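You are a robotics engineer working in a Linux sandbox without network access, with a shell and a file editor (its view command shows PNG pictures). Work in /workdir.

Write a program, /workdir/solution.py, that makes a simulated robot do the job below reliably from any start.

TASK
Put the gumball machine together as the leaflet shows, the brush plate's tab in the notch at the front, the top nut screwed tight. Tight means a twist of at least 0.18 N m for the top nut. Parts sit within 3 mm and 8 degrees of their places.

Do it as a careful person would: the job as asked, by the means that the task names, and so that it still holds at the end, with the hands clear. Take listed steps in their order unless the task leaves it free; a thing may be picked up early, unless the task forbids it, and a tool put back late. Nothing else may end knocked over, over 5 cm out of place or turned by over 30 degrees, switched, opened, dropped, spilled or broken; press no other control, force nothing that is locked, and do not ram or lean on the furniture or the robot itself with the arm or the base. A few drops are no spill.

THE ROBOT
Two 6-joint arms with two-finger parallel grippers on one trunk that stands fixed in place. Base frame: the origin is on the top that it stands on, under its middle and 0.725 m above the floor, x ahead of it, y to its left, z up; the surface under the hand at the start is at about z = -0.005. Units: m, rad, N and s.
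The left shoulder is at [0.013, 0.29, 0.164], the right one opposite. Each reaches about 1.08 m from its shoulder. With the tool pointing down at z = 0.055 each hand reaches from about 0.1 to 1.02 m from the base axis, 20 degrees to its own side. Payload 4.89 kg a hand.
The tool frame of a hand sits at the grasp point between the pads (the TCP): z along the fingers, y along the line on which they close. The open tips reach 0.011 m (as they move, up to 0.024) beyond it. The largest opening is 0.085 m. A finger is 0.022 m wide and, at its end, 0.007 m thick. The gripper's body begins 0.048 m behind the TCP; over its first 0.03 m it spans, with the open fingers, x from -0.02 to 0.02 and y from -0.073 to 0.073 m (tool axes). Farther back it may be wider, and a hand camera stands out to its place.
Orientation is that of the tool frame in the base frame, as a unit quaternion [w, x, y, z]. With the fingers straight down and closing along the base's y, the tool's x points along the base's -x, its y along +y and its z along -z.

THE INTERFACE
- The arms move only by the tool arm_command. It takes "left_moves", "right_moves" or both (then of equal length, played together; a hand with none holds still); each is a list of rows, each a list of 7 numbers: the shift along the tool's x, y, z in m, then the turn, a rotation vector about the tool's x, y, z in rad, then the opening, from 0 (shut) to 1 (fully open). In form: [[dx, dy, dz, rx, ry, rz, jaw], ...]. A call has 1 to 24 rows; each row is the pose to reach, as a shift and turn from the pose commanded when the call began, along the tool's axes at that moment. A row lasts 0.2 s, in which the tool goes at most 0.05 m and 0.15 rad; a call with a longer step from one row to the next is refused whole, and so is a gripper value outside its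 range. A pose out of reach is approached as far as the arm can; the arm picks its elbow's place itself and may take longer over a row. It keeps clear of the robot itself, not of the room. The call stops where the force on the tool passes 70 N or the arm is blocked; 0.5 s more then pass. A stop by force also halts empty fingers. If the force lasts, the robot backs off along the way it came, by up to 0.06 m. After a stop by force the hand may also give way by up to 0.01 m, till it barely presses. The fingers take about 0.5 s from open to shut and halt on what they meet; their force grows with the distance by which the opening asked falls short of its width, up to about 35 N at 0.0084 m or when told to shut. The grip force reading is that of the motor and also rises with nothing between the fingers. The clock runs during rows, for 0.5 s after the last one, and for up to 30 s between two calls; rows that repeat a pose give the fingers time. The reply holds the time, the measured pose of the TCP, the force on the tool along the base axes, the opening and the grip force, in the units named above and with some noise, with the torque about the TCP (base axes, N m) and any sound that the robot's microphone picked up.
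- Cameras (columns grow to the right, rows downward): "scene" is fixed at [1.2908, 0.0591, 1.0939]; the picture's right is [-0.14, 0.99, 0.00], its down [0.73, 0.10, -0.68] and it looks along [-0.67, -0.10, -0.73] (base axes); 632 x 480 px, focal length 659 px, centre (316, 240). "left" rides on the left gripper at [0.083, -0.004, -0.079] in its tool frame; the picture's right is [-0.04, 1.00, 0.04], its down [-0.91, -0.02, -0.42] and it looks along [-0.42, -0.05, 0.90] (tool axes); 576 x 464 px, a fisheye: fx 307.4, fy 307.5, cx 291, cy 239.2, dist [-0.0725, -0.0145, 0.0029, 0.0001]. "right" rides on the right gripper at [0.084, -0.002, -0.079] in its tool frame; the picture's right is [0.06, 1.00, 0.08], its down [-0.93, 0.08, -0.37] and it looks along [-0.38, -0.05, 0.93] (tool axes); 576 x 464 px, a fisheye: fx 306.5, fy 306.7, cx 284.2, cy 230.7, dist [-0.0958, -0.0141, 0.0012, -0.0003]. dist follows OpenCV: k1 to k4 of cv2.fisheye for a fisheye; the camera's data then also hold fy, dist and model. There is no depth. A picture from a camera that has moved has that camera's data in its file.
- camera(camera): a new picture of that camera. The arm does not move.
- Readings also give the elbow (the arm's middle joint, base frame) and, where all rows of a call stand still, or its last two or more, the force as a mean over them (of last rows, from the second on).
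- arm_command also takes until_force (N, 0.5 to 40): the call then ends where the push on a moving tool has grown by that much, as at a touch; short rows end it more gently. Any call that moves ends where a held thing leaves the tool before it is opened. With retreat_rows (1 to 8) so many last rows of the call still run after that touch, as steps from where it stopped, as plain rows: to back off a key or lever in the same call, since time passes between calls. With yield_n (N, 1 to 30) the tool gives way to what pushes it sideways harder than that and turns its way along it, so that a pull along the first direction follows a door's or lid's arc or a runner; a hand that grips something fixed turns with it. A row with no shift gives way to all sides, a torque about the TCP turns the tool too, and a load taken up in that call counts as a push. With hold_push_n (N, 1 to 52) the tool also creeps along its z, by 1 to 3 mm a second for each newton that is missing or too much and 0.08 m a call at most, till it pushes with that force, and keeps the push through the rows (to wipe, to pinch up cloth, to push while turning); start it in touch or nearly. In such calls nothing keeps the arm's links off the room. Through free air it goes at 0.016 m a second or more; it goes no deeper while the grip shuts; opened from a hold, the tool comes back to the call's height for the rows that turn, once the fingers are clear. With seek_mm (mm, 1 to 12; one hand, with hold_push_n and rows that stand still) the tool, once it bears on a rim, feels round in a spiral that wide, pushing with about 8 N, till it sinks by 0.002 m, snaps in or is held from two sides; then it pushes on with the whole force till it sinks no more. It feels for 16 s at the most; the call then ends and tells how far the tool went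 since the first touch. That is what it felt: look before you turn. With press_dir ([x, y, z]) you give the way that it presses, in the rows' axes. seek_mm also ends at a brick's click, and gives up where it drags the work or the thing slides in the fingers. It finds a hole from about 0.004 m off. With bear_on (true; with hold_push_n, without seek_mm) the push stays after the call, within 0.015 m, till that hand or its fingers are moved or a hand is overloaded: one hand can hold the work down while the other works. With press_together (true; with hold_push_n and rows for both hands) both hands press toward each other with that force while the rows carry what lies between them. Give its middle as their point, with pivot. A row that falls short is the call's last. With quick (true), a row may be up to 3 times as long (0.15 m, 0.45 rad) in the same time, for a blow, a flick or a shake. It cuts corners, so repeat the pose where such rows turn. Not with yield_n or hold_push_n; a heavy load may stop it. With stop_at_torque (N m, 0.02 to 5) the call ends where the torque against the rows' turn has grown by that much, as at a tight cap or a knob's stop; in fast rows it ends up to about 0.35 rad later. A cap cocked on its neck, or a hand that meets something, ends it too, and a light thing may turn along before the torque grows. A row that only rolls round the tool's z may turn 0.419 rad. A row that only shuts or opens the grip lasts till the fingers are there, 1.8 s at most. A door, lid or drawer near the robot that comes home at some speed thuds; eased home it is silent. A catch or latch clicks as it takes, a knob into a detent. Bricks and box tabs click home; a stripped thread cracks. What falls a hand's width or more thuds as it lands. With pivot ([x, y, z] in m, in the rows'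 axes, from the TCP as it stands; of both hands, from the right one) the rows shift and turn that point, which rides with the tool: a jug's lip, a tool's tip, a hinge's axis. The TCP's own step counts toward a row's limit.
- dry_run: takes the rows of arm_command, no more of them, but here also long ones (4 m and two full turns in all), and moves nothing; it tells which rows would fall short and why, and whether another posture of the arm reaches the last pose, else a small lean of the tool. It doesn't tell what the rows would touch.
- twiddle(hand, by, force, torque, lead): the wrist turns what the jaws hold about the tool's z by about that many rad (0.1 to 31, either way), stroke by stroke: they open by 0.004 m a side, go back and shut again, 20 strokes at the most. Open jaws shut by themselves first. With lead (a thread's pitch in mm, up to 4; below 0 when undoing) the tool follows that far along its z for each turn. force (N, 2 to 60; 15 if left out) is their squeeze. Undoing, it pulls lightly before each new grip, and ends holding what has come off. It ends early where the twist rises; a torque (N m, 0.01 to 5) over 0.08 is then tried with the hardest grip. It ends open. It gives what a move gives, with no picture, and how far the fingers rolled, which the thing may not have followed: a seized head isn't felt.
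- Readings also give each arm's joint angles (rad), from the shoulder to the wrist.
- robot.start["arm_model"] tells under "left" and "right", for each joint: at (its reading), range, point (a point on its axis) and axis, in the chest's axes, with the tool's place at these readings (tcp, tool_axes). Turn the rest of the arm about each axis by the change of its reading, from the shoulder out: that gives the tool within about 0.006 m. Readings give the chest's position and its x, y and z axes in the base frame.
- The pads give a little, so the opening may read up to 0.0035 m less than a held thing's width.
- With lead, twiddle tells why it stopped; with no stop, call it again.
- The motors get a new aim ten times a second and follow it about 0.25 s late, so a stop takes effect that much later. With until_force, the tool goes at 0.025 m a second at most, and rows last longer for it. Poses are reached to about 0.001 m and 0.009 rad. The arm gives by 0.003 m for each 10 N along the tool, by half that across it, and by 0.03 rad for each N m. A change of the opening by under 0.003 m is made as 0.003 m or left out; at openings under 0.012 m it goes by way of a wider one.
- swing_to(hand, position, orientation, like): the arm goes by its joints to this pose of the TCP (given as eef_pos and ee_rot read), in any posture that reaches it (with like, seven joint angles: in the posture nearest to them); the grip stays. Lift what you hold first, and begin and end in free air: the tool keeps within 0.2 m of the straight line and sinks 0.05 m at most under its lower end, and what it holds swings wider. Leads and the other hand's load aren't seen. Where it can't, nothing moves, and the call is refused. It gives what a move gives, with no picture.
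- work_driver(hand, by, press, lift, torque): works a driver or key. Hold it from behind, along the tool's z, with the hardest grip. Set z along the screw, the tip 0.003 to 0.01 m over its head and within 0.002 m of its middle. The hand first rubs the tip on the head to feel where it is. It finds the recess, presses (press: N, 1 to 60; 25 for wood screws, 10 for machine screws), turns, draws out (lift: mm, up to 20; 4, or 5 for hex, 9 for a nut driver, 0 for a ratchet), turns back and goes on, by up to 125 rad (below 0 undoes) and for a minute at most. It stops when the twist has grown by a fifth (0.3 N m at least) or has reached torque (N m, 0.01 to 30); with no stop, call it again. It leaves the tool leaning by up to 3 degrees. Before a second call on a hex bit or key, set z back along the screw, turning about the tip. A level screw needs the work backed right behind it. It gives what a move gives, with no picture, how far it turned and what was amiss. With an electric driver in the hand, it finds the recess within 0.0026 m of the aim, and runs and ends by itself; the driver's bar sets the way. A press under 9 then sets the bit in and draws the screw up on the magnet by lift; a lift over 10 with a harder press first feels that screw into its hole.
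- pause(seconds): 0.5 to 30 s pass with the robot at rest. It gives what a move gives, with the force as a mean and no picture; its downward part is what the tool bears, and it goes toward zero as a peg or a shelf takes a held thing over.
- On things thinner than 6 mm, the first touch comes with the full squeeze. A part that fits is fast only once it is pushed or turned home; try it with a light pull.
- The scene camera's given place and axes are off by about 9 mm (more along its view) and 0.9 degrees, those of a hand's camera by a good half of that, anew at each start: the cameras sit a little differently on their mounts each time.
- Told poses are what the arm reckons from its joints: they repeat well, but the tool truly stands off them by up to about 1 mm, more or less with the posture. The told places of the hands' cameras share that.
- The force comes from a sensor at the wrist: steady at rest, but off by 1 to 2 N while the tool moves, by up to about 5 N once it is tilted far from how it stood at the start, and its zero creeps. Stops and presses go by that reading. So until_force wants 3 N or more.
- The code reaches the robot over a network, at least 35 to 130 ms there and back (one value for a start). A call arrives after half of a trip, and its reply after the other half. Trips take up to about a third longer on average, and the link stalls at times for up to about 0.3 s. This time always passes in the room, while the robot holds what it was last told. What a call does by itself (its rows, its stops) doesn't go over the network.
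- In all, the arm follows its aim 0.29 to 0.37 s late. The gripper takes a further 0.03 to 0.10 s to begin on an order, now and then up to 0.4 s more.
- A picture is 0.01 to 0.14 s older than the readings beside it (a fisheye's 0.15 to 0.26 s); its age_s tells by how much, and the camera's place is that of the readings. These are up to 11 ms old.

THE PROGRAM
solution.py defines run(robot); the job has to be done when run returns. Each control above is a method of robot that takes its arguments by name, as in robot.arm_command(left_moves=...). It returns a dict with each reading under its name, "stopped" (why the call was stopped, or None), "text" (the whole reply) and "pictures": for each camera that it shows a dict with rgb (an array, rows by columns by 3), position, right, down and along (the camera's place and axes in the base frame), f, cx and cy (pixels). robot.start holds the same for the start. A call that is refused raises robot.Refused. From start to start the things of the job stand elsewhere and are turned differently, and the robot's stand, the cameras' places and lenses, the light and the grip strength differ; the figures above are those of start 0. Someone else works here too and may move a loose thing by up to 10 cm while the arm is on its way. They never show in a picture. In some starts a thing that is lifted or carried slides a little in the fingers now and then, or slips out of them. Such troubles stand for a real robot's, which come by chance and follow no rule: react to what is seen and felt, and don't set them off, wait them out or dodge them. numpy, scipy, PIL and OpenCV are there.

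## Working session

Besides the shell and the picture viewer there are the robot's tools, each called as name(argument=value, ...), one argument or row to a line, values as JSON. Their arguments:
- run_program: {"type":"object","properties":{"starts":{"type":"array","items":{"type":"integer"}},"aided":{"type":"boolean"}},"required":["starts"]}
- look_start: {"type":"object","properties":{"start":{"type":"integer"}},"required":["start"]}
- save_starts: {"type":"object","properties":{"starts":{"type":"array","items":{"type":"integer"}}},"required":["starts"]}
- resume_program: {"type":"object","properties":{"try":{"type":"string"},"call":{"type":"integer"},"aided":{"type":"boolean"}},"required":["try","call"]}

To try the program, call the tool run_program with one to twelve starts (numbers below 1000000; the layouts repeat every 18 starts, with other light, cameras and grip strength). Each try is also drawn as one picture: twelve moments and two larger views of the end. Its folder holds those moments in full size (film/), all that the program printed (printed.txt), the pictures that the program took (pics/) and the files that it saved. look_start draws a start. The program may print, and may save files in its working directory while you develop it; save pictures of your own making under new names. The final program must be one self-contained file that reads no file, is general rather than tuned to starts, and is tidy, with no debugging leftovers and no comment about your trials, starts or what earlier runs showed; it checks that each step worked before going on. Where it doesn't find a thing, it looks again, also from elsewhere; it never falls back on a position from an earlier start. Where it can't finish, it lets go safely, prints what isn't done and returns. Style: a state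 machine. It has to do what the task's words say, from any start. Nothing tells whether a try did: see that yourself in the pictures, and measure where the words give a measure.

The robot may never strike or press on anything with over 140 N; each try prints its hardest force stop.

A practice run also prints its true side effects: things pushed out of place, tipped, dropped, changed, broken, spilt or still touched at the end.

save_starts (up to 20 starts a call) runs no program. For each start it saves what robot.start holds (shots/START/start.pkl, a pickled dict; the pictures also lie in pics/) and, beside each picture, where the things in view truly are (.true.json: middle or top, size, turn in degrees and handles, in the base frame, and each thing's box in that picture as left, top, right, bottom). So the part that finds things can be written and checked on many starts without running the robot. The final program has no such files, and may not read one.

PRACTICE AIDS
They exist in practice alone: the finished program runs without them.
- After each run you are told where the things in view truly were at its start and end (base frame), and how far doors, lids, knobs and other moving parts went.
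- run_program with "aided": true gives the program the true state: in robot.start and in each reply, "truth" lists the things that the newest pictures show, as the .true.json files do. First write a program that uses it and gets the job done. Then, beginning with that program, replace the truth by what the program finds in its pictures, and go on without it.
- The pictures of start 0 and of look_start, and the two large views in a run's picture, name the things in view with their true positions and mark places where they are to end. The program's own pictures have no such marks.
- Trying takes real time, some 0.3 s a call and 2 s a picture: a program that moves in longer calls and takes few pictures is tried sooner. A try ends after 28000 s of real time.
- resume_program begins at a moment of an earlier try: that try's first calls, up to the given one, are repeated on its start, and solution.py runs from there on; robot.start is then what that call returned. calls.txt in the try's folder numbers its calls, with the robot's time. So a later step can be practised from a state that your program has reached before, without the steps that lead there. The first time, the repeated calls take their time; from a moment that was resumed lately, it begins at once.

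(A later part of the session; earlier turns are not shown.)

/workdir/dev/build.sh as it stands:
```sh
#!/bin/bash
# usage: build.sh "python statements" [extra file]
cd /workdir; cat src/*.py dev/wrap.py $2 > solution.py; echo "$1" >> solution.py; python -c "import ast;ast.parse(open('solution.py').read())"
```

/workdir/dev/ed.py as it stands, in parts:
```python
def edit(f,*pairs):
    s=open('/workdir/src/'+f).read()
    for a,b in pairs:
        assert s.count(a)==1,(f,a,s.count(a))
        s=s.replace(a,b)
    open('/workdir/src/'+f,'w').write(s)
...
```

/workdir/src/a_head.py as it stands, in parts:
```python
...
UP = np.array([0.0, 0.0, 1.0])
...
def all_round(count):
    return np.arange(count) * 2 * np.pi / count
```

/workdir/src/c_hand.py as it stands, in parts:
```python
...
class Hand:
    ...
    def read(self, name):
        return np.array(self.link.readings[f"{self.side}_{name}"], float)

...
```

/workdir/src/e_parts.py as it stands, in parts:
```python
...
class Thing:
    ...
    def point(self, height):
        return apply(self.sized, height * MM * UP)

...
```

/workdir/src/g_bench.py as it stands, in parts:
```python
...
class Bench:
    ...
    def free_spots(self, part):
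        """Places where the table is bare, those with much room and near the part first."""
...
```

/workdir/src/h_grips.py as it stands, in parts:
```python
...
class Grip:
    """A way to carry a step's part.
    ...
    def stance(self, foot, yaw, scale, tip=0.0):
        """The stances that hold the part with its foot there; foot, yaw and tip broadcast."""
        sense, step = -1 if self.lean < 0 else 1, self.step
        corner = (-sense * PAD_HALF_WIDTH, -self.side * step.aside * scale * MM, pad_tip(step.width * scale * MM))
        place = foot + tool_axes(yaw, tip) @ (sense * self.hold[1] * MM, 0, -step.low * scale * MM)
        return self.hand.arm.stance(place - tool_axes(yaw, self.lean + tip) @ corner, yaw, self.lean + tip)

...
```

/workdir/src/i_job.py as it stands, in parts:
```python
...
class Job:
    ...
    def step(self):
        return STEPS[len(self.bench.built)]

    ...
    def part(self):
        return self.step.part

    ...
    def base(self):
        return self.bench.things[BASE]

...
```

```bash
cd /workdir && cat src/i_job.py
```

```text
# ---------------------------------------------------------------------------------------------
# The job
# ---------------------------------------------------------------------------------------------

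class State(Enum):
    SURVEY = auto()     # find the base, the parts and the leaflets
    CHOOSE = auto()     # choose a hand and a grip for the next part
    APPROACH = auto()   # go over the part and look at it again
    GRASP = auto()
    STAND_UP = auto()   # turn a part upright that had fallen over
    PINCH = auto()      # lift a part that lies upside down or hangs askew
    TOPPLE = auto()     # let it sink onto the table, right side up
    SET_DOWN = auto()   # put it on the table, to take it anew
    CARRY = auto()      # bring it over the rod
    AIM = auto()        # look at the machine and at the part in the hand
    LOWER = auto()      # feel the way down to its seat
    RELEASE = auto()
    PRESS = auto()      # push the gasket home
    SCREW = auto()      # start the nut on its thread
    TIGHTEN = auto()
    INSPECT = auto()    # see that the part sits in its place
    NEXT = auto()       # go on to the next part
    RETRY = auto()      # lift the part off the machine, to aim anew
    RECOVER = auto()    # get the hand free after a step that failed
    SEEK = auto()       # find a part that was lost
    FINISH = auto()
    DONE = auto()


TOUCH = 4               # N; a touch that the force sensor tells from its noise
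MOST_SETBACKS = 10      # for each part
THREAD_PITCH = 1.0      # mm


def twist_reached(stopped, asked):
    """The torque that a twiddle came to, by why it stopped."""
    told = re.search(r"at about ([0-9.]+) N m", stopped)
    return float(told[1]) if told else asked * ("torque asked" in stopped)


class Job:
    """Each state is the method of that name; it returns the next state, or raises Trouble."""

    def __init__(self, robot):
        self.bench = Bench(robot)
        self.state, self.setbacks = State.SURVEY, 0
        self.grip, self.failed = None, []   # the grip in use; those that came to nothing on this part
        self.spot = None                    # where the part is to be set down; None: it goes on the machine
        self.way_back = None                # the spot and the yaw at which it was taken off the table
        self.topple_at = None               # the stance in which a pinched part touches the table
        self.lost_at = None
        self.felt_seat = False              # whether the hand has felt the part reach its seat
        self.fit_error = np.eye(4)          # of a free fit to the part in the hand

    def run(self):
        while self.state is not State.DONE:
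            self.state = self.act()

    def act(self):
        try:
            return getattr(self, self.state.name.lower())()
        except (Trouble, ArithmeticError, LookupError, ValueError, cv2.error) as trouble:
            print(f"{self.state.name}: {trouble}")
            self.setbacks += 3 if self.state is State.SEEK else 1
            if self.setbacks > MOST_SETBACKS + 2 or self.grip is None:
                return State.FINISH
            self.failed.append(self.grip)
            return State.RETRY if self.state in (State.LOWER, State.SCREW) and self.setbacks % 2 else State.RECOVER

    @property
    def step(self):
        return STEPS[len(self.bench.built)]

    @property
    def part(self):
        return self.step.part

    @property
    def hand(self):
        return self.grip.hand

    @property
    def base(self):
        return self.bench.things[BASE]

    def look(self):
        return self.bench.look(self.hand, close=True)

    def metres(self, size):
        return size * self.bench.scale * MM

    def height(self):
        """Where the held part's foot is on the machine."""
        return (self.hand.carried().position[2] - self.base.position[2]) / self.metres(1)

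    def over_part(self, height):
        grip, middle = self.grip, self.bench.things[self.part].middle
        foot = middle + self.metres(grip.step.part.middle_height) * tool_axes(grip.pick_yaw, grip.tip)[:, 2]
        return grip.stance(foot + height * grip.way_out, grip.pick_yaw, self.bench.scale, grip.tip)

    def holding_at(self, height):
        """The tool's pose that holds the part upright over its goal, with its foot at this height."""
        goal, held = self.base.pose if self.spot is None else self.spot, self.hand.load.pose
        tool = frame(axes=tool_axes(self.grip.place_yaw, self.grip.lean))
        tool = turned(tool, tilt_of(tool @ held) * unit(np.cross((tool @ held)[:3, 2], UP)), np.zeros(3))
        if self.part.period:
            likenesses = 360 / self.part.period
            tool = turned(tool, wrap(likenesses * (yaw_of(goal) - yaw_of(tool @ held))) / likenesses * UP, np.zeros(3))
        return shifted(tool, goal[:3, 3] + self.metres(height) * UP - (tool @ held)[:3, 3])

    def rise(self, **options):
        """Go straight up: off the table, or off the machine till all is over its rod; whether it was stopped."""
        hand = self.hand
        lowest = hand.carried().position if hand.load else apply(hand.pose(), (-PAD_HALF_WIDTH, 0, PAD_TIP))
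        at_machine = length((lowest - self.base.position)[:2]) < 0.08
        way = self.bench.table + (self.metres(OVER_ROD) if at_machine else LOW if hand.load else 0.15) - lowest[2]
        return way > 0.002 and hand.move(shifted(hand.pose(), way * UP), rest=1, **options)

    # The part in the hand

    def free_fit(self, thing, view, pinch):
        """The held part, fitted with all the freedom that it has between the pads."""
        ahead, across, along = self.hand.pose()[:3, :3].T
        turns = [0.05 * across, 0.02 * np.cross(across, UP), 0.1 * bool(self.part.period) * UP]
        for reach in (0.005, 0):
            thing = thing.fitted([view], may_move([0.005 * ahead, 0.0001 * across, 0.005 * along], turns), reach, pinch)
        return thing

    def grip_point(self):
        """The point at which the pads hold the part."""
        aside = self.grip.side * self.metres(self.step.aside) * self.hand.pose()[:3, 1]
        return self.hand.carried().point(self.step.low + 5) + aside

    def best_turned(self, thing, view):
        spins = np.arange(-21, 22, 3) * DEG if self.part.period else [0]
        guesses = [replace(thing, pose=thing.pose @ upright((0, 0, 0), spin)) for spin in spins]
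        return guesses[np.argmax([guess.evidence(view) for guess in guesses] - 0.3 * np.abs(spins))]

    def check_hold(self):
        """See whether the part has slid in the fingers; the view that was taken for it."""
        hand, view, pinch = self.hand, self.look(), self.grip_point()
        was, across = hand.carried(), hand.pose()[:3, 1]
        guesses = [replace(was, pose=shifted(turned(was.pose, sag * DEG * across, pinch), -slide * UP))
                   for slide in (0, 0.005, 0.011) for sag in (0, -8, 8)]
        slid = max((self.free_fit(self.best_turned(guess, view), view, pinch) for guess in guesses),
                   key=lambda thing: thing.agreement - 0.5 * tilt_of(inverse(was.pose) @ thing.pose))
        # One view tells the depth poorly, and the tilt of a flat part too: these change only on clear evidence.
        turns = [0.01 * bool(self.part.period) * UP]
        if self.part in (SLEEVE, GLOBE):
            turns = [0.01 * across, 0.01 * np.cross(across, UP)]
        freedom = may_move([0.0003 * across, 0.001 * np.cross(across, UP)], turns)
        thing, rolled = (guess.fitted([view], freedom, 0.001, pinch) for guess in (was, self.best_turned(was, view)))
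        if rolled.evidence(view) > thing.evidence(view) + 0.06:
            thing = rolled
        if slid.agreement > max(0.45, thing.agreement + 0.2):
            thing = replace(slid, pose=slid.pose @ self.fit_error).fitted([view], freedom, 0.001, pinch)
        elif thing.agreement < (0.2 if self.part is GLOBE else 0.35):
            raise Trouble(f"the {self.part.name} does not show in the fingers")
        hand.load = replace(thing, pose=inverse(hand.pose()) @ thing.pose)
        return view

    # From the table to the machine

    def survey(self):
        self.bench.survey()
        return State.CHOOSE

    def choose(self):
        if self.bench.things[self.part].part in PINCHES:
            return State.PINCH
        plan = plan_righting if self.bench.things[self.part].part.tip else plan_carry
        self.grip, self.spot = plan(self.bench, self.step, self.failed)
        self.bench.handled.add(self.part)
        self.felt_seat = False
        return State.APPROACH

    def approach(self):
        bench, hand, part = self.bench, self.hand, self.part
        goal = self.base.point(OVER_ROD) if self.spot is None else self.spot[:3, 3]
        bench.make_way(hand, [self.over_part(HOVER), self.over_part(0),
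                              self.grip.stance(goal, self.grip.place_yaw, bench.scale)])
        hand.opening = MAX_OPENING
        if bench.on_machine(bench.things[part].position):
            bench.travel(hand, self.over_part((self.base.point(OVER_ROD) - bench.things[part].position)[2]))
            return State.GRASP
        for height in (HOVER, 0.035):
            bench.travel(hand, self.over_part(height), [part])
            view, was = self.look(), bench.things[part]
            thing = was.fitted([view], on_the_level(was.part), 0.007)
            vague = was.part in (LYING_GLOBE, LYING_NUT)        # one view can't better what two have told of these
            if thing.agreement < (0.3 if vague else 0.45) or length(thing.middle - was.middle) > 0.008:
                print(f"the {part.name} is not where it was")
                bench.track_down(part, [view], np.append(was.middle[:2], bench.table))
                return State.CHOOSE
            if vague:
                break
            bench.things[part] = thing
            if bench.space(hand, [part]).clearance(self.over_part(0.035)) < 0.003:
                break
        return State.GRASP

    def take(self, stance, skew):
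        """Bring the fingers round the part and shut them; held askew, it may be wider by skew."""
        hand, part, width = self.hand, self.part, self.metres(self.grip.step.width)
        hand.grip(width + skew + self.grip.step.spare * MM)
        goal = hand.arm.pose(stance)
        hand.move(shifted(goal, 0.025 * self.grip.way_out))
        if hand.feel(goal[:3, 3] - hand.pose()[:3, 3], TOUCH):
            if length((hand.pose() - goal)[:3, 3]) > 0.003:
                raise Trouble(f"the fingers met something on their way to the {part.name}")
            hand.move(shifted(hand.pose(), 0.002 * self.grip.way_out))
        if not -0.0035 < hand.grip(0) - width < skew + 0.003 or hand.shut():
            raise Trouble(f"the fingers did not close on the {part.name}")
        thing = self.bench.things.pop(part)
        hand.load = replace(thing, pose=inverse(hand.pose()) @ thing.pose)

    def grasp(self):
        bench, hand, part, thing = self.bench, self.hand, self.part, self.bench.things[self.part]
        self.take(self.over_part(0), 0.006 * bool(self.grip.step.part.tip))
        if thing.part.tip:
            return State.STAND_UP
        view = self.look()
        thing = thing.fitted([view], on_the_level(part), 0.005)
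        hand.load = replace(thing, pose=inverse(hand.pose()) @ thing.pose)
        self.fit_error = inverse(self.free_fit(thing, view, self.grip_point()).pose) @ thing.pose
        if not bench.on_machine(thing.position):
            self.way_back = thing.pose, self.grip.pick_yaw
        hand.move(shifted(hand.pose(), 0.015 * UP), 0.04)
        self.rise()
        taken = hand.carried()
        self.check_hold()
        if length(hand.carried().middle - taken.middle) > 0.005:
            raise Trouble(f"the {part.name} has slid in the fingers")
        return State.CARRY if self.spot is None else State.SET_DOWN

    def stand_up(self):
        hand, grip = self.hand, self.grip
        turn, middle = -grip.tip * hand.pose()[:3, 1], hand.carried().middle
        grip.tip, self.way_back = 0.0, (self.spot, grip.place_yaw)
        foot = middle - self.metres(grip.step.part.middle_height) * UP
        hand.load = Thing(grip.step.part, inverse(turned(hand.pose(), turn, middle)) @ frame(foot), self.bench.scale)
        hand.move(shifted(hand.pose(), (self.bench.table + LOW - foot[2]) * UP), 0.05)
        poses = [turned(hand.pose(), share * turn, hand.carried().middle) for share in np.linspace(0, 1, 24)]
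        if turn.any() and self.bench.space(hand).clearance([*map(hand.arm.stance_of, poses)]).min() > 0.003:
            hand.play(poses)
        return State.SET_DOWN

    def let_go(self):
        self.hand.load = None
        self.hand.move(shifted(self.hand.pose(), 0.0005 * UP))
        self.hand.grip(self.metres(self.grip.step.width) + 0.75 * self.grip.step.spare * MM)

    def pinch(self):
        self.grip, picks, self.topple_at = plan_pinch(self.bench, self.bench.things[self.part], self.failed)
        self.bench.make_way(self.hand, [picks[-1], picks[0], self.topple_at])
        self.hand.grip(0.02)
        self.bench.travel(self.hand, picks[-1], [self.part])
        self.take(picks[0], 0.001)
        self.rise()
        return State.TOPPLE

    def topple(self):
        hand = self.hand
        self.bench.travel(hand, raised(self.topple_at, 0.05))
        hand.feel(-0.08 * UP, TOUCH)
        self.lost_at = np.append(hand.carried().middle[:2], self.bench.table)
        self.let_go()
        if self.grip.step.slant:
            hand.feel(-0.06 * unit(hand.pose()[:3, 2] + 0.2 * UP), 8)
        self.rise()
        hand.grip(MAX_OPENING)
        return State.SEEK

    def set_down(self):
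        self.bench.carry(self.hand, self.holding_at(LOW / self.metres(1)), 0)
        with contextlib.suppress(Trouble):
            self.check_hold()
        self.hand.move(self.holding_at(30), rest=1)
        if not self.hand.feel(-self.metres(55) * UP, TOUCH):
            raise Trouble(f"the {self.part.name} met no table")
        thing = self.hand.carried()
        self.lost_at = np.append(thing.position[:2], self.bench.table)
        self.bench.things[self.part] = replace(thing, pose=upright(self.lost_at, yaw_of(thing.pose)))
        self.let_go()
        self.rise()
        return State.SEEK if self.setbacks else State.CHOOSE

    def carry(self):
        self.bench.carry(self.hand, self.holding_at(OVER_ROD), self.metres(BASE.radius + self.part.radius + 30))
        return State.AIM

    # Onto the machine

    def seated(self, step):
        """A step's part as it is to sit on the machine."""
        looks = replace(GASKET, column=(COLLAR_RADIUS, COLLAR_TOP - step.seat)) if step.part is GASKET else step.part
        return Thing(looks, shifted(self.base.pose, self.metres(step.seat) * UP), self.bench.scale)

    def past_load(self, view):
        return view.without(self.hand.carried().solids()) if self.hand.load else view

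    def look_past(self, view, guide):
        """Two views of the guide past the held part, with the hand turned as it is for this view."""
        bench, hand, above = self.bench, self.hand, self.hand.pose()
        shifts = np.concatenate([reach * heading(all_round(18)) for reach in (0.03, 0.06, 0.09, 0.12)])
        stances = np.array([hand.arm.stance_of(shifted(above, shift)) for shift in shifts])
        room = bench.space(hand).clearance(np.linspace(hand.stance(), stances, 6))
        view = self.past_load(view)
        sight = [replace(guide, pose=shifted(guide.pose, -shift)).outline(view)[3] for shift in shifts]
        sight = np.where(room.min(0) > min(0.004, room[0, 0] - 0.001), sight, 0)
        worth = np.outer(sight, sight) * np.clip(length(shifts - shifts[:, None]), 0.01, 0.15)
        views = []
        for chosen in np.unravel_index(np.argmax(worth), worth.shape) if worth.any() else ():
            hand.follow([hand.stance(), stances[chosen]])
            views.append(self.past_load(self.look()))
        return views

    def guide(self):
        """What shows best where the machine stands."""
        return self.seated(STEPS[PARTS.index(LID)]) if LID in self.bench.built else self.base

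    def follow_machine(self, views):
        """Take the machine's place from these views; whether they allow that it is there."""
        guide = self.guide()
        seen = guide.fitted(views, on_the_level(guide.part, 0.001), 0.006)
        if seen.agreement < 0.4:
            return not seen.seen
        self.base.pose = seen.pose @ inverse(guide.pose) @ self.base.pose
        self.base.pose[2, 3] = self.bench.table
        return True

    def aim(self):
        view = self.check_hold()
        self.rise()
        if not self.follow_machine(self.look_past(view, self.guide())):
            raise Trouble("the machine is not where it was")
        self.hand.move(self.holding_at(OVER_ROD), rest=1)
        self.check_hold()
        return State.LOWER

    def taps(self):
        """Poses just above the place where the part has met something, from which it may go past that."""
        pose, axis = shifted(self.hand.pose(), 0.002 * UP), self.hand.carried().position
        return ([turned(pose, turn * DEG * UP, axis) for turn in ((0, 2, -2, 4, -4) if self.part is PLATE else [0])]
                + [shifted(pose, 0.0008 * ring * out) for ring in (1, 2, 3) for out in heading(all_round(5 * ring))])

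    def lower(self):
        hand, step = self.hand, self.step
        while self.height() > step.entry + 9:
            if hand.move(self.holding_at(max(self.height() - 100, step.entry + 6)), 0.025, until_force=6):
                raise Trouble(f"the {self.part.name} met something above its guide")
        self.check_hold()
        line = self.holding_at(step.entry + 4)
        hand.move(line, rest=1)
        deepest, last_touch, taps = np.inf, np.inf, []
        for _ in range(90):
            stroke = self.metres(np.clip(self.height() - step.stop + 6, 6, 45))
            touched = hand.feel((line - hand.pose())[:3, 3] * (1, 1, 0) - stroke * UP, step.push)
            height = self.height()
            if height < step.seat - 4.5:
                raise Trouble(f"the {self.part.name} met nothing at its seat")
            if not touched:
                continue
            went_on = height < deepest - 2
            if height < step.stop + (5 if self.part is NUT and went_on and taps else 2.3):
                self.felt_seat = height < last_touch - 2.5
                return State.SCREW if self.part is NUT else State.RELEASE
            if went_on:
                deepest, taps = height, self.taps()
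            if len(taps) <= 25 and height < step.stop + step.slack:
                return State.RELEASE
            if not taps:
                break
            line, last_touch = taps.pop(0), height
            hand.move(line, rest=1)
        raise Trouble(f"the {self.part.name} does not go down to its seat")

    def release(self):
        self.let_go()
        self.rise()
        return State.PRESS if self.part is GASKET else State.INSPECT

    def press(self):
        """Walk the gasket down the collar with the shut fingers, on two opposite sides by turns, till it is flat."""
        hand, stances = plan_press(self.bench)
        self.grip.hand, poses, tops = hand, [hand.arm.pose(stance) for stance in stances], [OVER_COLLAR, 98]
        hand.grip(0)
        self.bench.make_way(hand, [raised(stances[0], 0.16), *stances[::5]])
        self.bench.travel(hand, raised(stances[0], 0.16))
        hand.move(poses[0], rest=1)
        for force in np.minimum(np.arange(14, 50, 3), 32).tolist():
            hand.feel(self.metres(tops[-1] - force / 1.7 - OVER_COLLAR) * UP, force)
            tops.append(OVER_COLLAR + (hand.pose()[2, 3] - poses[0][2, 3]) / self.metres(1))
            hand.move(poses[0])
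            self.felt_seat = max(tops[-6:]) + np.ptp(tops[-6:]) / 2 < self.step.seat + 13
            if self.felt_seat:
                break
            hand.play(poses + poses[-1:])
            poses.reverse()
        self.rise()
        return State.INSPECT

    def screw(self):
        hand, axis, stroke = self.hand, self.hand.carried().position, 2.5
        for angle in (max(stroke - 2.9 - hand.stance()[TURN], 0.3), -stroke):
            hand.play([turned(hand.pose(), share * angle * UP, axis) for share in np.linspace(0.05, 1, 20)],
                      hold_push_n=4)
        before = self.height()
        hand.feel(0.006 * UP, 7)
        if self.height() > before + 1.5:
            raise Trouble("the top nut did not catch its thread")
        self.let_go()
        return State.TIGHTEN

    def tighten(self):
        hand, rolled, tight = self.hand, 0.0, 0
        if length((hand.pose()[:3, 3] - self.base.position)[:2]) > 0.005 or abs(hand.stance()[LEAN]) > 0.1:
            above = self.grip.stance(self.base.point(OVER_ROD + 15), self.grip.place_yaw, self.bench.scale)
            self.bench.make_way(hand, [above])
            self.bench.travel(hand, above)
        for torque in (0.28, 0.28, 0.28, 0.28, 0.25, 0.22, 0.22):
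            foot = max(self.step.stop - THREAD_PITCH * rolled / (2 * np.pi), self.step.seat)
            yaw = azimuth(hand.pose()[:3, 1]) - np.pi / 2
            hand.move(frame(self.base.point(foot + 7) + PAD_TIP * UP, tool_axes(yaw, 0)))
            reply = self.bench.link.call("twiddle", hand=hand.side, by=15, torque=torque, lead=THREAD_PITCH)
            hand.opening = float(hand.read("width"))
            rolled += reply["fingers rolled"]
            tight = tight + 1 if twist_reached(reply["stopped"] or "", torque) > 0.21 else 0
            if tight == 2:
                hand.move(shifted(hand.pose(), 0.04 * UP))
                return State.INSPECT
        raise Trouble("the top nut does not come tight")

    def find_on_machine(self, views):
        """The part as it lies on its seat, or has stuck above that."""
        seated, step = self.seated(self.step), self.step
        heights = np.arange(0, {GASKET: 25, GLOBE: 18}.get(self.part, 12), 3.5)
        yaws = {WHEEL: range(0, 120, 6), PLATE: range(-20, 21, 5)}.get(self.part, [0])
        guesses = [replace(seated, pose=seated.pose @ upright(self.metres(height) * UP, yaw * DEG))
                   for height in heights for yaw in yaws]
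        turns = 0.05 * np.diag([self.part not in (GLOBE, NUT)] * 2 + [bool(self.part.period)])
        freedom = may_move(0.005 * np.eye(3), turns)
        fits = [thing.fitted(views, freedom, 0.01 if step.aside else 0.003).fitted(views, freedom, 0)
                for thing in (seated, likeliest(guesses, views, 0.002))]
        return max(fits, key=lambda thing: thing.agreement)

    def sits(self, thing):
        """Whether a part was seen to be in its place, with no side of it standing proud."""
        seated, likenesses = self.seated(self.step), 360 / (self.part.period or 1)
        offset, error = thing.middle - seated.middle, inverse(seated.pose) @ thing.pose
        proud = offset[2] + self.metres(self.part.radius) * tilt_of(error)
        return (thing.agreement > 0.35 and length(offset[:2]) < 0.006 and proud < (0.009 if self.felt_seat else 0.0055)
                and abs(wrap(likenesses * yaw_of(error))) < likenesses * 7 * DEG)

    def inspect(self):
        self.hand.grip(MAX_OPENING)
        views = [self.look()]
        views += self.look_past(views[0], self.seated(self.step))
        self.follow_machine([view.without(self.seated(self.step).solids()) for view in views])
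        if not self.sits(self.find_on_machine(views)):
            raise Trouble(f"the {self.part.name} does not show in its place")
        return State.NEXT

    def next(self):
        self.bench.things.pop(self.part, None)
        self.bench.built.append(self.part)
        self.setbacks, self.failed = 0, []
        return State.CHOOSE if len(self.bench.built) < len(STEPS) else State.FINISH

    # When a step has failed

    def put_down(self):
        """Lower the load onto whatever is under it."""
        with contextlib.suppress(Trouble):
            self.hand.feel((self.bench.table - 0.005 - self.hand.carried().position[2]) * UP, TOUCH)

    def retry(self):
        if not self.hand.load or self.hand.shut() or self.rise(until_force=10):
            return State.RECOVER
        return State.AIM

    def recover(self):
        hand = self.hand
        if hand.load and hand.load.part in PINCHES:
            self.put_down()
        if hand.load and not hand.shut() and not self.rise(until_force=10):
            self.spot, yaw = self.way_back
            self.grip = replace(self.grip, place_yaw=yaw)
            return State.SET_DOWN
        last_seen = hand.carried() if hand.load else self.bench.things.get(self.part, self.base)
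        self.lost_at = np.append(last_seen.middle[:2], self.bench.table)
        if hand.opening < MAX_OPENING:
            self.let_go()
            hand.move(shifted(hand.pose(), 0.03 * self.grip.way_out))
            self.rise()
            hand.grip(MAX_OPENING)
        return State.SEEK

    def seek(self):
        if self.setbacks > MOST_SETBACKS:
            return State.FINISH
        bench, part = self.bench, self.part
        views = bench.check_base(self.step.seat + part.middle_height)
        if not bench.find(part, views) and length(self.lost_at - self.base.position) < 0.2:
            thing = self.find_on_machine(views)
            if thing.agreement > 0.45:
                offset = apply(inverse(self.base.sized), thing.position) / MM
                if part in (GASKET, NUT) and length(offset[:2]) < 4 and offset[2] < self.step.stop + 1.5:
                    bench.things.pop(part, None)
                    return State.PRESS if part is GASKET else State.TIGHTEN
                bench.things[part] = thing
                return State.NEXT if self.sits(thing) else State.CHOOSE
            if part is GASKET and (thing := hanging_gasket(views, self.base)).agreement > 0.6:
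                bench.things[part] = thing
                return State.PINCH
        bench.track_down(part, views, self.lost_at)
        return State.CHOOSE

    def finish(self):
        for hand in self.bench.hands:
            with contextlib.suppress(Trouble):
                if hand.load:
                    self.put_down()
                    self.let_go()
                    self.rise()
                self.bench.draw_in(hand)
        missing = [part.name for part in PARTS if part not in self.bench.built]
        print("not fitted: " + ", ".join(missing) if missing else "the gumball machine is put together")
        return State.DONE


def run(robot):
    Job(robot).run()
```

```bash
cd /workdir && cat src/h_grips.py && grep -n "def hanging_gasket" -A45 src/f_find.py
```

```text
# ---------------------------------------------------------------------------------------------
# How each part is held, and where it goes (mm at scale 1)
# ---------------------------------------------------------------------------------------------

@dataclass
class Step:
    part: Part
    holds: tuple        # each a lean of the hand (degrees) and how far the pads' lower corner passes the axis
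    width: float        # of what the pads close on
    aside: float        # of the grip from the part's axis: rings are taken by their wall
    low: float          # height of the pads' lower corner on the part
    entry: float = 0    # height on the machine at which the part's foot meets its guide
    stop: float = 0     # height down to which the hand can bring it
    seat: float = 0     # height at which it ends
    push: float = 4     # N, with which it is slid down its guide
    slack: float = 0    # so far above its stop it is safe in its guide, and may be let go
    depth: float = 0    # how far the pads may pass its axis (of a ring, its wall) when it lies on its side
    spare: float = 16   # by so much the fingers open wider than width
    slant: float = 0    # degrees by which its upper face is turned over before it is let go


FROM_ABOVE = (0, -11)
TABLE_HOLDS = ((15, -8), FROM_ABOVE, (27, -5), (36, -2), (48, 0))
RIGHTING_LEANS = (45, -45, 52, -38, 58, -32)
ROD_TOP, OVER_ROD, COLLAR_RADIUS, COLLAR_TOP, OVER_COLLAR = 227, 252, 45.1, 93.5, 107
STEPS = [
    Step(WHEEL, ((56, 6), (50, 0)), 14, 0, 12.3, ROD_TOP, 70.3, 70.3, push=7, slack=12),
    Step(PLATE, ((56, 5), (50, 0)), 24, 0, 5.5, ROD_TOP, 82, 82, slack=5),
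    Step(SLEEVE, ((31, -3), (45, 6)), 14.3, 0, 54, ROD_TOP, 98, 98, push=7, slack=14, depth=6.5),
    Step(GASKET, ((56, 2), (42, 0), (34, -2)), 8.2, 50.3, 2, COLLAR_TOP, 91, 70.5),
    Step(GLOBE, ((42, -1), FROM_ABOVE), 4, 48.3, 102.5, COLLAR_TOP, 77.7, 77.7, slack=11, depth=15.5),
    Step(LID, ((50, 4), (35, -1), FROM_ABOVE), 23.8, 0, 20, ROD_TOP, 186, 186, push=7, slack=5),
    Step(NUT, (FROM_ABOVE,), 24, 0, 4, ROD_TOP, 222, 216.7, depth=10.5)]

# Parts that lie upside down or hang askew are pinched by a wall; low counts from their upper face.
PINCHES = {
    UPTURNED_WHEEL: Step(WHEEL, ((-47, 0),), 5.6, 38.5, -5, spare=7, slant=113),
    UPTURNED_LID: Step(LID, ((-47, 0),), 3, 51, -5, spare=12, slant=115),
    HANGING_GASKET: Step(GASKET, (FROM_ABOVE, (25, -5), (-25, -5), (45, 0), (-45, 0)), 8.2, 50.3, -6)}


@dataclass
class Grip:
    """A way to carry a step's part.

    side tells on which side of a ring's axis the hand is; tip is how far the part leans where it is picked up.
    """
    hand: Hand
    step: Step
    hold: tuple
    side: int
    pick_yaw: float = 0.0
    place_yaw: float = 0.0
    tip: float = 0.0
    room: float = 0.0

    @property
    def lean(self):
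        return self.hold[0] * DEG

    @property
    def way_out(self):
        return unit(0.7 * UP - tool_axes(self.pick_yaw, self.tip)[:, 2]) if self.step.aside else UP

    def stance(self, foot, yaw, scale, tip=0.0):
        """The stances that hold the part with its foot there; foot, yaw and tip broadcast."""
        sense, step = -1 if self.lean < 0 else 1, self.step
        corner = (-sense * PAD_HALF_WIDTH, -self.side * step.aside * scale * MM, pad_tip(step.width * scale * MM))
        place = foot + tool_axes(yaw, tip) @ (sense * self.hold[1] * MM, 0, -step.low * scale * MM)
        return self.hand.arm.stance(place - tool_axes(yaw, self.lean + tip) @ corner, yaw, self.lean + tip)

    def clearance(self, bench, close_to, stances):
        space = bench.space(self.hand, close_to, other=False)
        space.in_tool = self.hand.shape(self.step.width * MM + 0.014)
        return space.clearance(stances).min(0)


def room_at(bench, grip, foot, yaws):
    """For each yaw, the least clearance of a grip at a place of the part's foot and over it; and those stances."""
    close_to, above = [grip.step.part], foot + HOVER * UP
    if bench.on_machine(foot):
        close_to, above = close_to + [BASE], bench.things[BASE].point(OVER_ROD + 15)
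    stances = grip.stance(np.array([foot, above])[:, None], yaws, bench.scale)
    return grip.clearance(bench, close_to, stances), stances


def awkwardness(part, yaws):
    """What speaks against a grip from these sides of a part.

    A part on its side is best taken across its axis. Between its hub's twelve flats the brush plate rolls in
    the fingers, and in line with the hand its straight edges are hidden.
    """
    if part.tip % 180:
        skew = np.abs(np.sin(yaws))
        return np.where(skew * part.height < 41, 2 * skew, np.inf)
    return (part is PLATE) * (np.abs(np.sin(6 * yaws)) + 0.9 * (np.abs(np.cos(yaws) + 0.1) > 0.85))


def best_grip(bench, step, source, spot=None, failed=()):
    """The best grip with which one hand takes the part from a pose to its seat, or to a spot on the table."""
    target = shifted(bench.things[BASE].pose, step.stop * bench.scale * MM * UP) if spot is None else spot
    holds = step.holds if spot is None or bench.on_machine(source[:3, 3]) else TABLE_HOLDS
    yaws, turns = yaw_of(source) + all_round(48), all_round(48)
    if step.part.period:
        turns = yaw_of(target) - yaw_of(source) + np.arange(0, 360, step.part.period) * DEG
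    best, best_worth = None, -np.inf
    for hand, hold, side in itertools.product(bench.hands, holds, (1, -1) if step.aside else (0,)):
        grip = Grip(hand, step, hold, side)
        pick_room, picks = room_at(bench, grip, source[:3, 3], yaws)
        place_room, places = room_at(bench, grip, target[:3, 3], yaws + turns[0])
        ends = (np.arange(48)[:, None] + np.rint((turns - turns[0]) / (yaws[1] - yaws[0])).astype(int)) % 48
        room = np.minimum(pick_room[:, None], place_room[ends])
        pick_turn, place_turn = picks[0, :, TURN, None], places[0, ends, TURN]
        worth = (np.minimum(room, 0.035) + 4 * np.minimum(room, 0.01) + 0.1 * np.minimum(place_room[ends], 0.06)
                 - (0.012 if spot is None else 0.001) * holds.index(hold)
                 - 0.001 * (3 * np.abs(pick_turn - place_turn) + 0.5 * pick_turn ** 2 + place_turn ** 2)
                 - 0.025 * awkwardness(step.part, all_round(48)[:, None])
                 - 0.03 * np.maximum(1 - hand.arm.joints(places[1])[0][ends, 2], 0) - 1.0 * (room < 0.001)
                 - 0.015 * sum(np.exp(-4 * wrap(yaws[:, None] - old.pick_yaw) ** 2)
                               + np.exp(-4 * wrap(yaws[:, None] + turns - old.place_yaw) ** 2)
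                               for old in failed if old.hand is hand))
        pick, turn = np.unravel_index(np.argmax(worth), worth.shape)
        if room[pick, turn] >= 0.001 and worth[pick, turn] > best_worth:
            best = replace(grip, pick_yaw=yaws[pick], place_yaw=yaws[pick] + turns[turn], room=room[pick, turn])
            best_worth = worth[pick, turn]
    return best


def plan_carry(bench, step, failed):
    """A grip unlike those that failed, and the spot where the part is first set down for a better grip (or None)."""
    source = bench.things[step.part].pose
    direct = None if bench.on_machine(source[:3, 3]) else best_grip(bench, step, source, failed=failed)
    plans = [(direct.room + 0.003 - 0.003 * len(failed), direct, None)] if direct else []
    if not direct or plans[0][0] < 0.01:
        in_place = best_grip(bench, step, source, source)
        turns = {0: [0], 120: [0, 40, -40], 360: [0, 70, -70, 140, -140]}[step.part.period] if in_place else []
        for place, turn in itertools.product(itertools.islice(bench.free_spots(step.part), 24), turns):
            spot = upright(place, yaw_of(source) + turn * DEG)
            second = best_grip(bench, step, spot)
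            better = second and second.room > (0.01 if direct else 0.001)
            first = better and best_grip(bench, step, source, spot, failed)
            if first:
                plans.append((min(first.room, second.room - 0.006), first, spot))
                if plans[-1][0] > min(0.01, in_place.room - 0.002):
                    break
    if not plans:
        raise Trouble(f"no hand can take the {step.part.name} to the machine")
    return max(plans, key=lambda plan: plan[0])[1:]


def righting_grip(bench, step, thing, spots, failed=()):
    """The best grip on a part that has fallen over, with the spot on which it can stand that part up; or None.

    Either neck of the globe may come up. A nut that stands on its head is turned onto any side first.
    """
    half, plans = step.part.middle_height * bench.scale * MM, []
    tops = {LYING_GLOBE: np.outer((1, -1), thing.pose[:3, 2]),
            UPTURNED_NUT: heading(all_round(12))}.get(thing.part, [thing.pose[:3, 2]])
    for hand, lean, side in itertools.product(bench.hands, RIGHTING_LEANS, (1, -1) if step.aside else (0,)):
        grip = Grip(hand, step, (lean, step.depth - 2 * PAD_HALF_WIDTH / MM * np.cos(lean * DEG)), side)
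        places = grip.stance(spots[:, None], all_round(24), bench.scale)
        place_room = grip.clearance(bench, [step.part], [places, raised(places, HOVER)])
        for top in tops:
            yaw, tip = azimuth(-np.sign(lean) * top), -np.sign(lean) * np.arccos(top[2])
            grip = replace(grip, pick_yaw=yaw, tip=tip)
            ways = np.array([0 * UP, LOW * UP, HOVER * grip.way_out])
            picks = grip.stance(thing.middle - half * top + ways, yaw, bench.scale, tip)
            room = np.minimum(grip.clearance(bench, [step.part], picks), place_room)
            worth = (np.minimum(room, 0.025) + 4 * np.minimum(room, 0.005) + 0.2 * np.minimum(place_room, 0.04)
                     - 0.0005 * np.arange(len(spots))[:, None] - 0.001 * RIGHTING_LEANS.index(lean)
                     - 0.001 * (abs(picks[0, TURN]) + 4 * np.abs(places[..., TURN] - picks[0, TURN])) - 1.0 * (room < 0)
                     - sum(0.015 + 0.004 * ((old.hold, old.side) == (grip.hold, side))
                           for old in failed if old.hand is hand and old.tip))
            spot, turn = np.unravel_index(np.argmax(worth), worth.shape)
            if room[spot, turn] > 0 and -48 < lean + tip / DEG < 60:
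                plans.append((worth[spot, turn], replace(grip, place_yaw=all_round(24)[turn], room=room[spot, turn]),
                              upright(spots[spot])))
    return max(plans, key=lambda plan: plan[0])[1:] if plans else None


def plan_righting(bench, step, failed):
    """A grip that stands a fallen part up, or first takes it as it lies to where there is room; and the spot."""
    thing = bench.things[step.part]
    source = upright((*thing.middle[:2], bench.table), azimuth(thing.pose[:3, 2]))
    spots = np.array([*itertools.islice(bench.free_spots(step.part), 24), source[:3, 3]])
    plans = [righting_grip(bench, step, thing, spots, failed)]
    lift = replace(step, part=thing.part, low=1.5)
    if not step.aside and not (plans[0] and plans[0][0].room > 0.005) and best_grip(bench, lift, source, source):
        for place, turn in itertools.product(spots, (0, 60, -60, 120, -120, 180)):
            yaw = yaw_of(source) + turn * DEG
            second = righting_grip(bench, step, resting(thing.part, place, yaw, bench.scale), place[None])
            first = second and second[0].room > 0.008 and best_grip(bench, lift, source, upright(place, yaw), failed)
            if first:
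                plans.append((first, upright(place, yaw)))
                break
    if not any(plans):
        raise Trouble(f"no hand can stand the {step.part.name} up")
    return max(filter(None, plans), key=lambda plan: plan[0].room)


def plan_pinch(bench, thing, failed):
    """A grip on the wall of a part that lies upside down or askew; the stances in which it takes and leaves it."""
    step, plans, mm = PINCHES[thing.part], [], bench.scale * MM
    normal = thing.pose[:3, 2] * np.sign(thing.pose[2, 2])
    face, slant = thing.middle + step.part.middle_height * mm * normal, step.slant * DEG
    spots = np.array([*itertools.islice(bench.free_spots(step.part), 24)]).reshape(-1, 1, 3)
    for hand, hold, side in itertools.product(bench.hands, step.holds, (1, -1)):
        grip = Grip(hand, step, hold, side)
        places = grip.stance(spots + max(step.part.radius * np.sin(slant), 8) * mm * UP, all_round(24), bench.scale, slant)
        place_room = grip.clearance(bench, [step.part], [places, raised(places, HOVER)])
        for out in heading(all_round(360 // (step.part.period or 15))) @ thing.pose[:3, :3].T:
            yaw = azimuth(side * out) - np.pi / 2
            grip = replace(grip, pick_yaw=yaw, tip=np.arctan2(normal @ heading(yaw), normal[2]))
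            foot = face + step.aside * mm * (out - heading(azimuth(out)))
            picks = grip.stance(foot + np.outer((0, 0.02, HOVER), grip.way_out), yaw, bench.scale, grip.tip)
            room = np.minimum(grip.clearance(bench, [step.part], picks) + 0.008, place_room)
            worth = (np.minimum(room, 0.02) + 0.2 * np.minimum(place_room, 0.04) - 1.0 * (room < 0)
                     - 0.0005 * np.arange(len(spots))[:, None] - 0.08 * out[2] ** 2
                     - 0.003 * np.abs(places[..., TURN] - picks[0, TURN])
                     - 0.01 * sum(np.exp(-4 * wrap(yaw - old.pick_yaw) ** 2) for old in failed if old.hand is hand))
            if np.any(room > 0) and -52 < picks[0, LEAN] / DEG < 60:
                plans.append((worth.max(), grip, picks, places.reshape(-1, 5)[np.argmax(worth)]))
    if not plans:
        raise Trouble(f"no hand can pinch the {step.part.name}")
    return max(plans, key=lambda plan: plan[0])[1:]


def plan_press(bench):
    """A hand, and the stances that take its shut fingers half way round the collar, just above it."""
    base, lean, way = bench.things[BASE], -14 * DEG, np.linspace(-1, 1, 24)
    sides, plans = all_round(24)[:, None] + way * np.pi / 2, []
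    for hand, skew in itertools.product(bench.hands, np.array([0, 20, 40]) * DEG):
        yaws, gaps = sides - skew * way, 0.0025 + 0.007 * np.abs(np.sin(skew * way))[:, None]
        tips = base.point(OVER_COLLAR) - (COLLAR_RADIUS * bench.scale * MM + gaps) * heading(sides)
        arcs = hand.arm.stance(tips - tool_axes(yaws, lean) @ (-PAD_HALF_WIDTH, 0, PAD_TIP), yaws, lean)
        space = bench.space(hand, [BASE], other=False)
        space.in_tool = hand.shape(0)
        room = space.clearance([raised(arcs, rise) for rise in (-0.033, 0.16)]).min((0, 2))
        plans += [(min(room[at], 0.025) - 0.01 * skew - 0.004 * length((arc[0] - hand.stance()) * STANCE_METRES),
                   hand, arc) for at in np.flatnonzero(room > 0) for arc in (arcs[at], arcs[at, ::-1])]
    if not plans:
        raise Trouble("no room to press the gasket")
    return max(plans, key=lambda plan: plan[0])[1:]
103:def hanging_gasket(views, base):
104-    """The ring near the base, at any slant, that lies best on what is blue; the best guesses breed new ones."""
105-    def blue(view):
106-        return np.uint8(view.tones[..., 1] < -0.25)
107-
108-    depths = [99 + cv2.distanceTransform(blue(view), cv2.DIST_L2, 3)
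109-              - cv2.distanceTransform(1 - blue(view), cv2.DIST_L2, 3) for view in views]
110-    ring, random = at_height(circle(50.3)[3::3], 3.7) * base.scale * MM, np.random.default_rng(0)
111-    span = np.array([0.15, 0.15, 0.07, 1.3, 1.3, 0])
112-    guesses = np.append(base.point(60), 0 * UP) + span * random.uniform(-1, 1, (20000, 6))
113-    for spread in 0.75 ** np.arange(14):
114-        rings = guesses[:, None, :3] + ring @ Rotation.from_rotvec(-guesses[:, 3:]).as_matrix()
115-        worth = sum(np.maximum(sample(depth, view.pixels(rings)), 96 - 40 * spread).mean(1)
116-                    for view, depth in zip(views, depths))
117-        best = guesses[np.argsort(-worth)[:100]]
118-        guesses = np.repeat(best, 40, 0) + 0.12 * spread * span * random.normal(size=(4000, 6))
119-    pose = frame(best[0, :3], rotation(best[0, 3:]))
120-    return Thing(HANGING_GASKET, pose, base.scale, agreement=share_of(views, apply(pose, ring), blue))
121-
122-
123-@dataclass
124-class Leaflet:
125-    """A sheet that leans over a foot sheet: x, y, the azimuth that it faces, and its width."""
126-    x: float
127-    y: float
128-    facing: float
129-    width: float
130-    table: float = -0.005
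131-
132-    FRONT = np.array([0.229, 0, 0])                             # in widths; both sheets begin here
133-    SHEETS = np.array([(-0.364, 0, 0.632), (-0.458, 0, 0)])
134-
135-    def placed(self, points):
136-        return apply(upright((self.x, self.y, self.table), self.facing), self.width * np.array(points))
137-
138-    def corners(self, margin=0.0):
139-        """The corners of both sheets (2 x 4 x 3, in widths), grown by a margin."""
140-        grown = margin / self.width
141-        return np.array([[self.FRONT + far * sheet + (2 * far - 1) * grown * unit(sheet) + (0, side * (0.5 + grown), 0)
142-                          for far, side in ((0, -1), (0, 1), (1, 1), (1, -1))] for sheet in self.SHEETS])
143-
144-    def border(self, margin):
145-        corners = self.corners(margin)
146-        return np.linspace(corners, np.roll(corners, 1, 1), 9, axis=1)[:, 1:-1].reshape(2, -1, 3)
147-
148-    def planes(self):
```

```bash
cd /workdir && cat dev/short.sh dev/brief.sh dev/seg.sh dev/ed.py dev/pics.py dev/p_fall.py; ls runs | tail -30
```

```text
#!/bin/bash
for d in /workdir/runs/$1*; do echo "== ${d##*/} $(grep -c SLID $d/log.txt) slid, $(grep -c 'feel True' $d/log.txt) touches"; grep -n -E '^[A-Z_]+:|^the [^g]|^the g[al]|^not |heard|Traceback|Error' $d/log.txt | cut -c1-110 | head -${2:-25}; done
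#!/bin/bash
# troubles of runs
for d in /workdir/runs/$1*; do echo "== $d"; grep -n -E '^[A-Z_]+:|^the |^not |SLID|  ! |Traceback|Error' $d/log.txt | cut -c1-150 | head -${2:-25}; done
#!/bin/bash
sed -n "$2p" /workdir/runs/$1/log.txt | grep -v "    route" | uniq | sed -e 's/    feel True h \([0-9.-]*\) df.*/T\1/' -e 's/    feel False h \([0-9.-]*\) df.*/F\1/' -e 's/    find .* pic \([0-9]*\) False/N\1/' -e 's/ t [0-9]* real [0-9]*//' | cut -c1-150 | awk '/^[TFN][0-9-]/{printf "%s ",$0;p=1;next}{if(p)print "";p=0;print}'; echo
def edit(f,*pairs):
    s=open('/workdir/src/'+f).read()
    for a,b in pairs:
        assert s.count(a)==1,(f,a,s.count(a))
        s=s.replace(a,b)
    open('/workdir/src/'+f,'w').write(s)
def between(f,a,b,new):
    s=open('/workdir/src/'+f).read();i=s.index(a);j=s.index(b,i) if b else len(s)
    open('/workdir/src/'+f,'w').write(s[:i]+new+s[j:])
exec(open('/workdir/dev/off.py').read())
exec(open('/workdir/dev/wrap.py').read())
def pic(run,i): return undump(glob.glob(f'/workdir/runs/{run}*/pic{i:03d}.pkl')[0])
def held(p): return replace(p['held'],pose=p['tool']@p['held'].pose)
def show(run,I,cols=3,scale=.8): mont([pic(run,i)['view'].rgb for i in I],cols,scale=scale)
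if len(sys.argv)>2 and sys.argv[0].endswith('pics.py'):
    if os.path.exists('/tmp/v.png'): os.remove('/tmp/v.png')
    show(sys.argv[1],[int(a) for a in sys.argv[2:]])
def state(run,c):
    j=undump(glob.glob(f'/workdir/runs/{run}*/state{c}.pkl')[0])[0]
    for f in glob.glob(f'/workdir/runs/{run}*/overview.pkl')[:bool(c)]: j.bench.overview=undump(f)
    return j
def sideview(p,h=(60,110),r=70,res=.2,g=5,c=None):
    v=p['view'];b=p['things'][BASE];s=p['scale'];c=b.position if c is None else c;a=azimuth(v.eye-c)
    return plane(dict(rgb=v.rgb),c,s*heading(a+np.pi/2),s*UP,(-r,r),h,res,.8,g,v.pixels)
def job_after_survey(run):
    j=state(run,0);b=j.bench;P=[];i=0
    while True:
        try: p=pic(run,i)
        except IndexError: return None
        if p['state']!='SURVEY': break
        P.append(p);i+=1
    f=glob.glob(f'/workdir/runs/{run}*')[0]+'/survey.pkl'
    if os.path.exists(f): L,b.leaflets=undump(f)
    else:
        L={}
        for h in b.hands:
            own=[q['view'] for q in P[:10] if q['side']==h.side];L[h.side]=own[0].lens
            for v in own: v.lens=own[0].lens
            calibrate_aim(own);calibrate_place(own,h.mount,h.read('width'));calibrate_colour(own)
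        for q in P[10:]+[p]: L[q['side']]=q['view'].lens
    for q in P: q['view'].lens=L[q['side']];q['view'].clear=q['view'].unblocked()
    b.overview=[q['view'] for q in P];b.things,b.scale,b.table=p['things'],p['scale'],p['table'];b.link.readings=P[-1]['readings'];b.handled=set()
    if not os.path.exists(f): b.leaflets=[replace(l,table=b.table) for l in find_leaflets(b.overview[:10],FEET)];dump((L,b.leaflets),f)
    return j
RUNS18=["042_start126",'037_start37','042_start128','037_start39','041_start58','042_start131','037_start42']+['041_start%d'%i for i in (79,80,81,82)]+['042_start137']+['041_start%d'%i for i in range(84,90)]
FEET=np.array([(.06,.42,.03),(.06,-.42,.03)])
def until(j,*S):
    while j.state.name not in S+('DONE','FINISH'): j.state=j.act()
    return j.state.name in S
def probe(j):
    j.state=j.act();rng=np.random.default_rng(int(j.bench.scale*1e6));b=j.bench
    for part,n in FALLS:
        b.built=list(PARTS[:PARTS.index(part)]);j.state=State.CHOOSE;j.setbacks=0;j.failed=[]
        for k in range(n+1):
            if not until(j,'CARRY'): break
            h=j.hand
            if k==n:
                j.state=State.RECOVER;until(j,'SEEK','CHOOSE');break
            P=shifted(h.pose(),rng.uniform(0.01,0.05)*UP);lean=h.stance()[LEAN]
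            with contextlib.suppress(Trouble):
                h.move(P);h.move(turned(P,((-25 if lean>0.1 else rng.uniform(35,52))*DEG-lean)*P[:3,1],h.carried().middle))
            j.lost_at=np.append(h.carried().middle[:2],b.table);h.load=None;h.grip(MAX_OPENING);h.move(P);j.rise()
            print('TIPPED',part.name);tru(j,part.name);j.state=State.SEEK;j.setbacks=4;j.failed=[]
045_start182
045_start183
045_start184
045_start185
046_start200
046_start201
046_start202
046_start203
046_start204
046_start205
046_start206
046_start207
046_start208
046_start209
046_start210
046_start211
047_start201
047_start205
048_start216
048_start217
048_start218
048_start219
048_start220
048_start221
048_start222
048_start225
048_start226
048_start227
048_start229
048_start230
```

```bash
cd /workdir && cat > /tmp/e1.py <<'EOF'
exec(open('/workdir/dev/ed.py').read())
edit('f_find.py',
("""    span = np.array([0.15, 0.15, 0.07, 1.3, 1.3, 0])
    guesses = np.append(base.point(60), 0 * UP) + span * random.uniform(-1, 1, (20000, 6))
    for spread in 0.75 ** np.arange(14):
""","""    middle, span = np.append(base.point(60), 0 * UP), np.array([0.15, 0.15, 0.07, 1.3, 1.3, 0])
    guesses = middle + span * random.uniform(-1, 1, (20000, 6))
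    for spread in 0.75 ** np.arange(14):
        guesses = np.clip(guesses, middle - span, middle + span)
"""))
edit('h_grips.py',
("""    spots = np.array([*itertools.islice(bench.free_spots(step.part), 24)]).reshape(-1, 1, 3)
    for hand, hold, side in itertools.product(bench.hands, step.holds, (1, -1)):
        grip = Grip(hand, step, hold, side)
        places = grip.stance(spots + max(step.part.radius * np.sin(slant), 8) * mm * UP, all_round(24), bench.scale, slant)
""","""    spots = np.array([*itertools.islice(bench.free_spots(step.part), 24)]).reshape(-1, 1, 3)
    spots += max(step.part.radius * np.sin(slant), 8) * mm * UP
    for hand, hold, side in itertools.product(bench.hands, step.holds, (1, -1)):
        grip = Grip(hand, step, hold, side)
        places = grip.stance(spots, all_round(24), bench.scale, slant)
"""))
EOF
python /tmp/e1.py && dev/build.sh "Dv.resume=('048_start219',54);Dv.stop=(0,'CARRY')" && tail -5 runs/048_start219/log.txt && tail -3 runs/048_start219/calls.txt
```

```text
    find gasket pic 93 False
    find gasket pic 94 False
    find gasket pic 95 False
    find gasket pic 96 False
SEEK: not found: gasket
254 606.2 s camera
255 611.5 s arm_command
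256 611.6 s camera
```

resume_program(
  try="048_start219",
  call=54,
  aided=true,
)

```text
start 219: the program ran to its end; ended at 272 s after 50 calls; force stops 0; side effects: gum wheel is still touched; picture: runs/049_start219/film.png
truly, at the start (base frame, m): candy wheel middle [0.448, -0.024, 0.009], turned 105.0 degrees; brush plate middle [0.268, -0.093, 0.004], turned 116.0 degrees; rod sleeve middle [0.361, -0.319, 0.036], turned 82.0 degrees; gasket middle [0.667, -0.366, -0.001], turned -10.0 degrees; globe middle [0.151, 0.087, 0.054], turned 31.0 degrees; gumball machine lid middle [0.563, -0.269, 0.011], turned 130.0 degrees; top nut middle [0.141, -0.203, 0.007], turned -49.0 degrees; leaflet middle [0.329, -0.608, 0.121], turned 141.0 degrees; gumball machine base middle [0.366, -0.188, 0.112], turned 162.0 degrees
truly, at the end (base frame, m): candy wheel middle [0.355, 0.099, 0.049], turned 138.0 degrees; brush plate middle [0.268, -0.093, 0.004], turned 116.0 degrees; rod sleeve middle [0.361, -0.319, 0.036], turned 82.0 degrees; gasket middle [0.667, -0.366, -0.001], turned -10.0 degrees; globe middle [0.151, 0.087, 0.054], turned 31.0 degrees; gumball machine lid middle [0.563, -0.269, 0.011], turned 130.0 degrees; top nut middle [0.141, -0.203, 0.007], turned -49.0 degrees; gumball machine base middle [0.366, -0.188, 0.112], turned 162.0 degrees; scrap tray middle [-0.052, 0.208, 0.008], turned 136.0 degrees
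```

```bash
cd /workdir && dev/seg.sh 049_start219 1,200
```

```text
[call 54] 0 SEEK
    fit base pic 20 agree 0.88 seen 2.00 shift [-0.6  0.3  0. ] yaw -0.1 true-est [-2.  0. -2.] tall +0 yaw -0
    find candy wheel pic 20 ('0.97', 180, array([ 0.4164, -0.0655,  0.0127]), array([-0.0227,  0.4132, -0.9104]), 'true-est [-1.  0. -3.] tall +43 yaw
    find candy wheel pic 22 ('0.89', 180, array([ 0.4163, -0.0647,  0.0127]), array([-0.0271,  0.4133, -0.9102]), 'true-est [-1. -0. -3.] tall +43 yaw
[call 64] 0 CHOOSE
    grip right (56, 6) 0 yaws 53 349 room 60 
[call 64] 0 PINCH
F38.5 
[call 72] 0 TOPPLE
T29.9 F25.6 
[call 80] 0 SEEK
    fit base pic 24 agree 0.85 seen 2.00 shift [-0.3 -0.2  0. ] yaw -0.5 true-est [-1.  0. -2.] tall +0 yaw 0
    find candy wheel pic 24 ('0.98', 0.0, array([0.3557, 0.098 , 0.0105]), array([0., 0., 1.]), 'true-est [-1.  1. -2.] tall -0 yaw 0')
    find candy wheel pic 26 ('0.90', 0.0, array([0.3557, 0.0985, 0.0105]), array([0., 0., 1.]), 'true-est [-1.  1. -2.] tall -0 yaw 0')
[call 92] 0 CHOOSE
    grip right (56, 6) 0 yaws 378 402 room 64 
[call 92] 0 APPROACH
    fit candy wheel pic 27 agree 1.00 seen 1.00 shift [1.3 0.5 0. ] yaw -0.1 true-est [-2.  0. -2.] tall -0 yaw 0
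    fit candy wheel pic 28 agree 0.99 seen 1.00 shift [0.  0.3 0. ] yaw 0.0 true-est [-2. -0. -2.] tall -0 yaw 0
[call 96] 0 GRASP
    fit candy wheel pic 29 agree 1.00 seen 0.57 shift [-0.   0.1  0. ] yaw -0.1 true-est [-2. -0. -2.] tall -0 yaw 0
    hold pic 30 agree 0.89 free 0.96 slide [-0.1  0.3 -0.1] turn [ 0. -0. -0.] true-est [-2. -0. -1.] tall -0 yaw 0
[call 104] 0 CARRY
```

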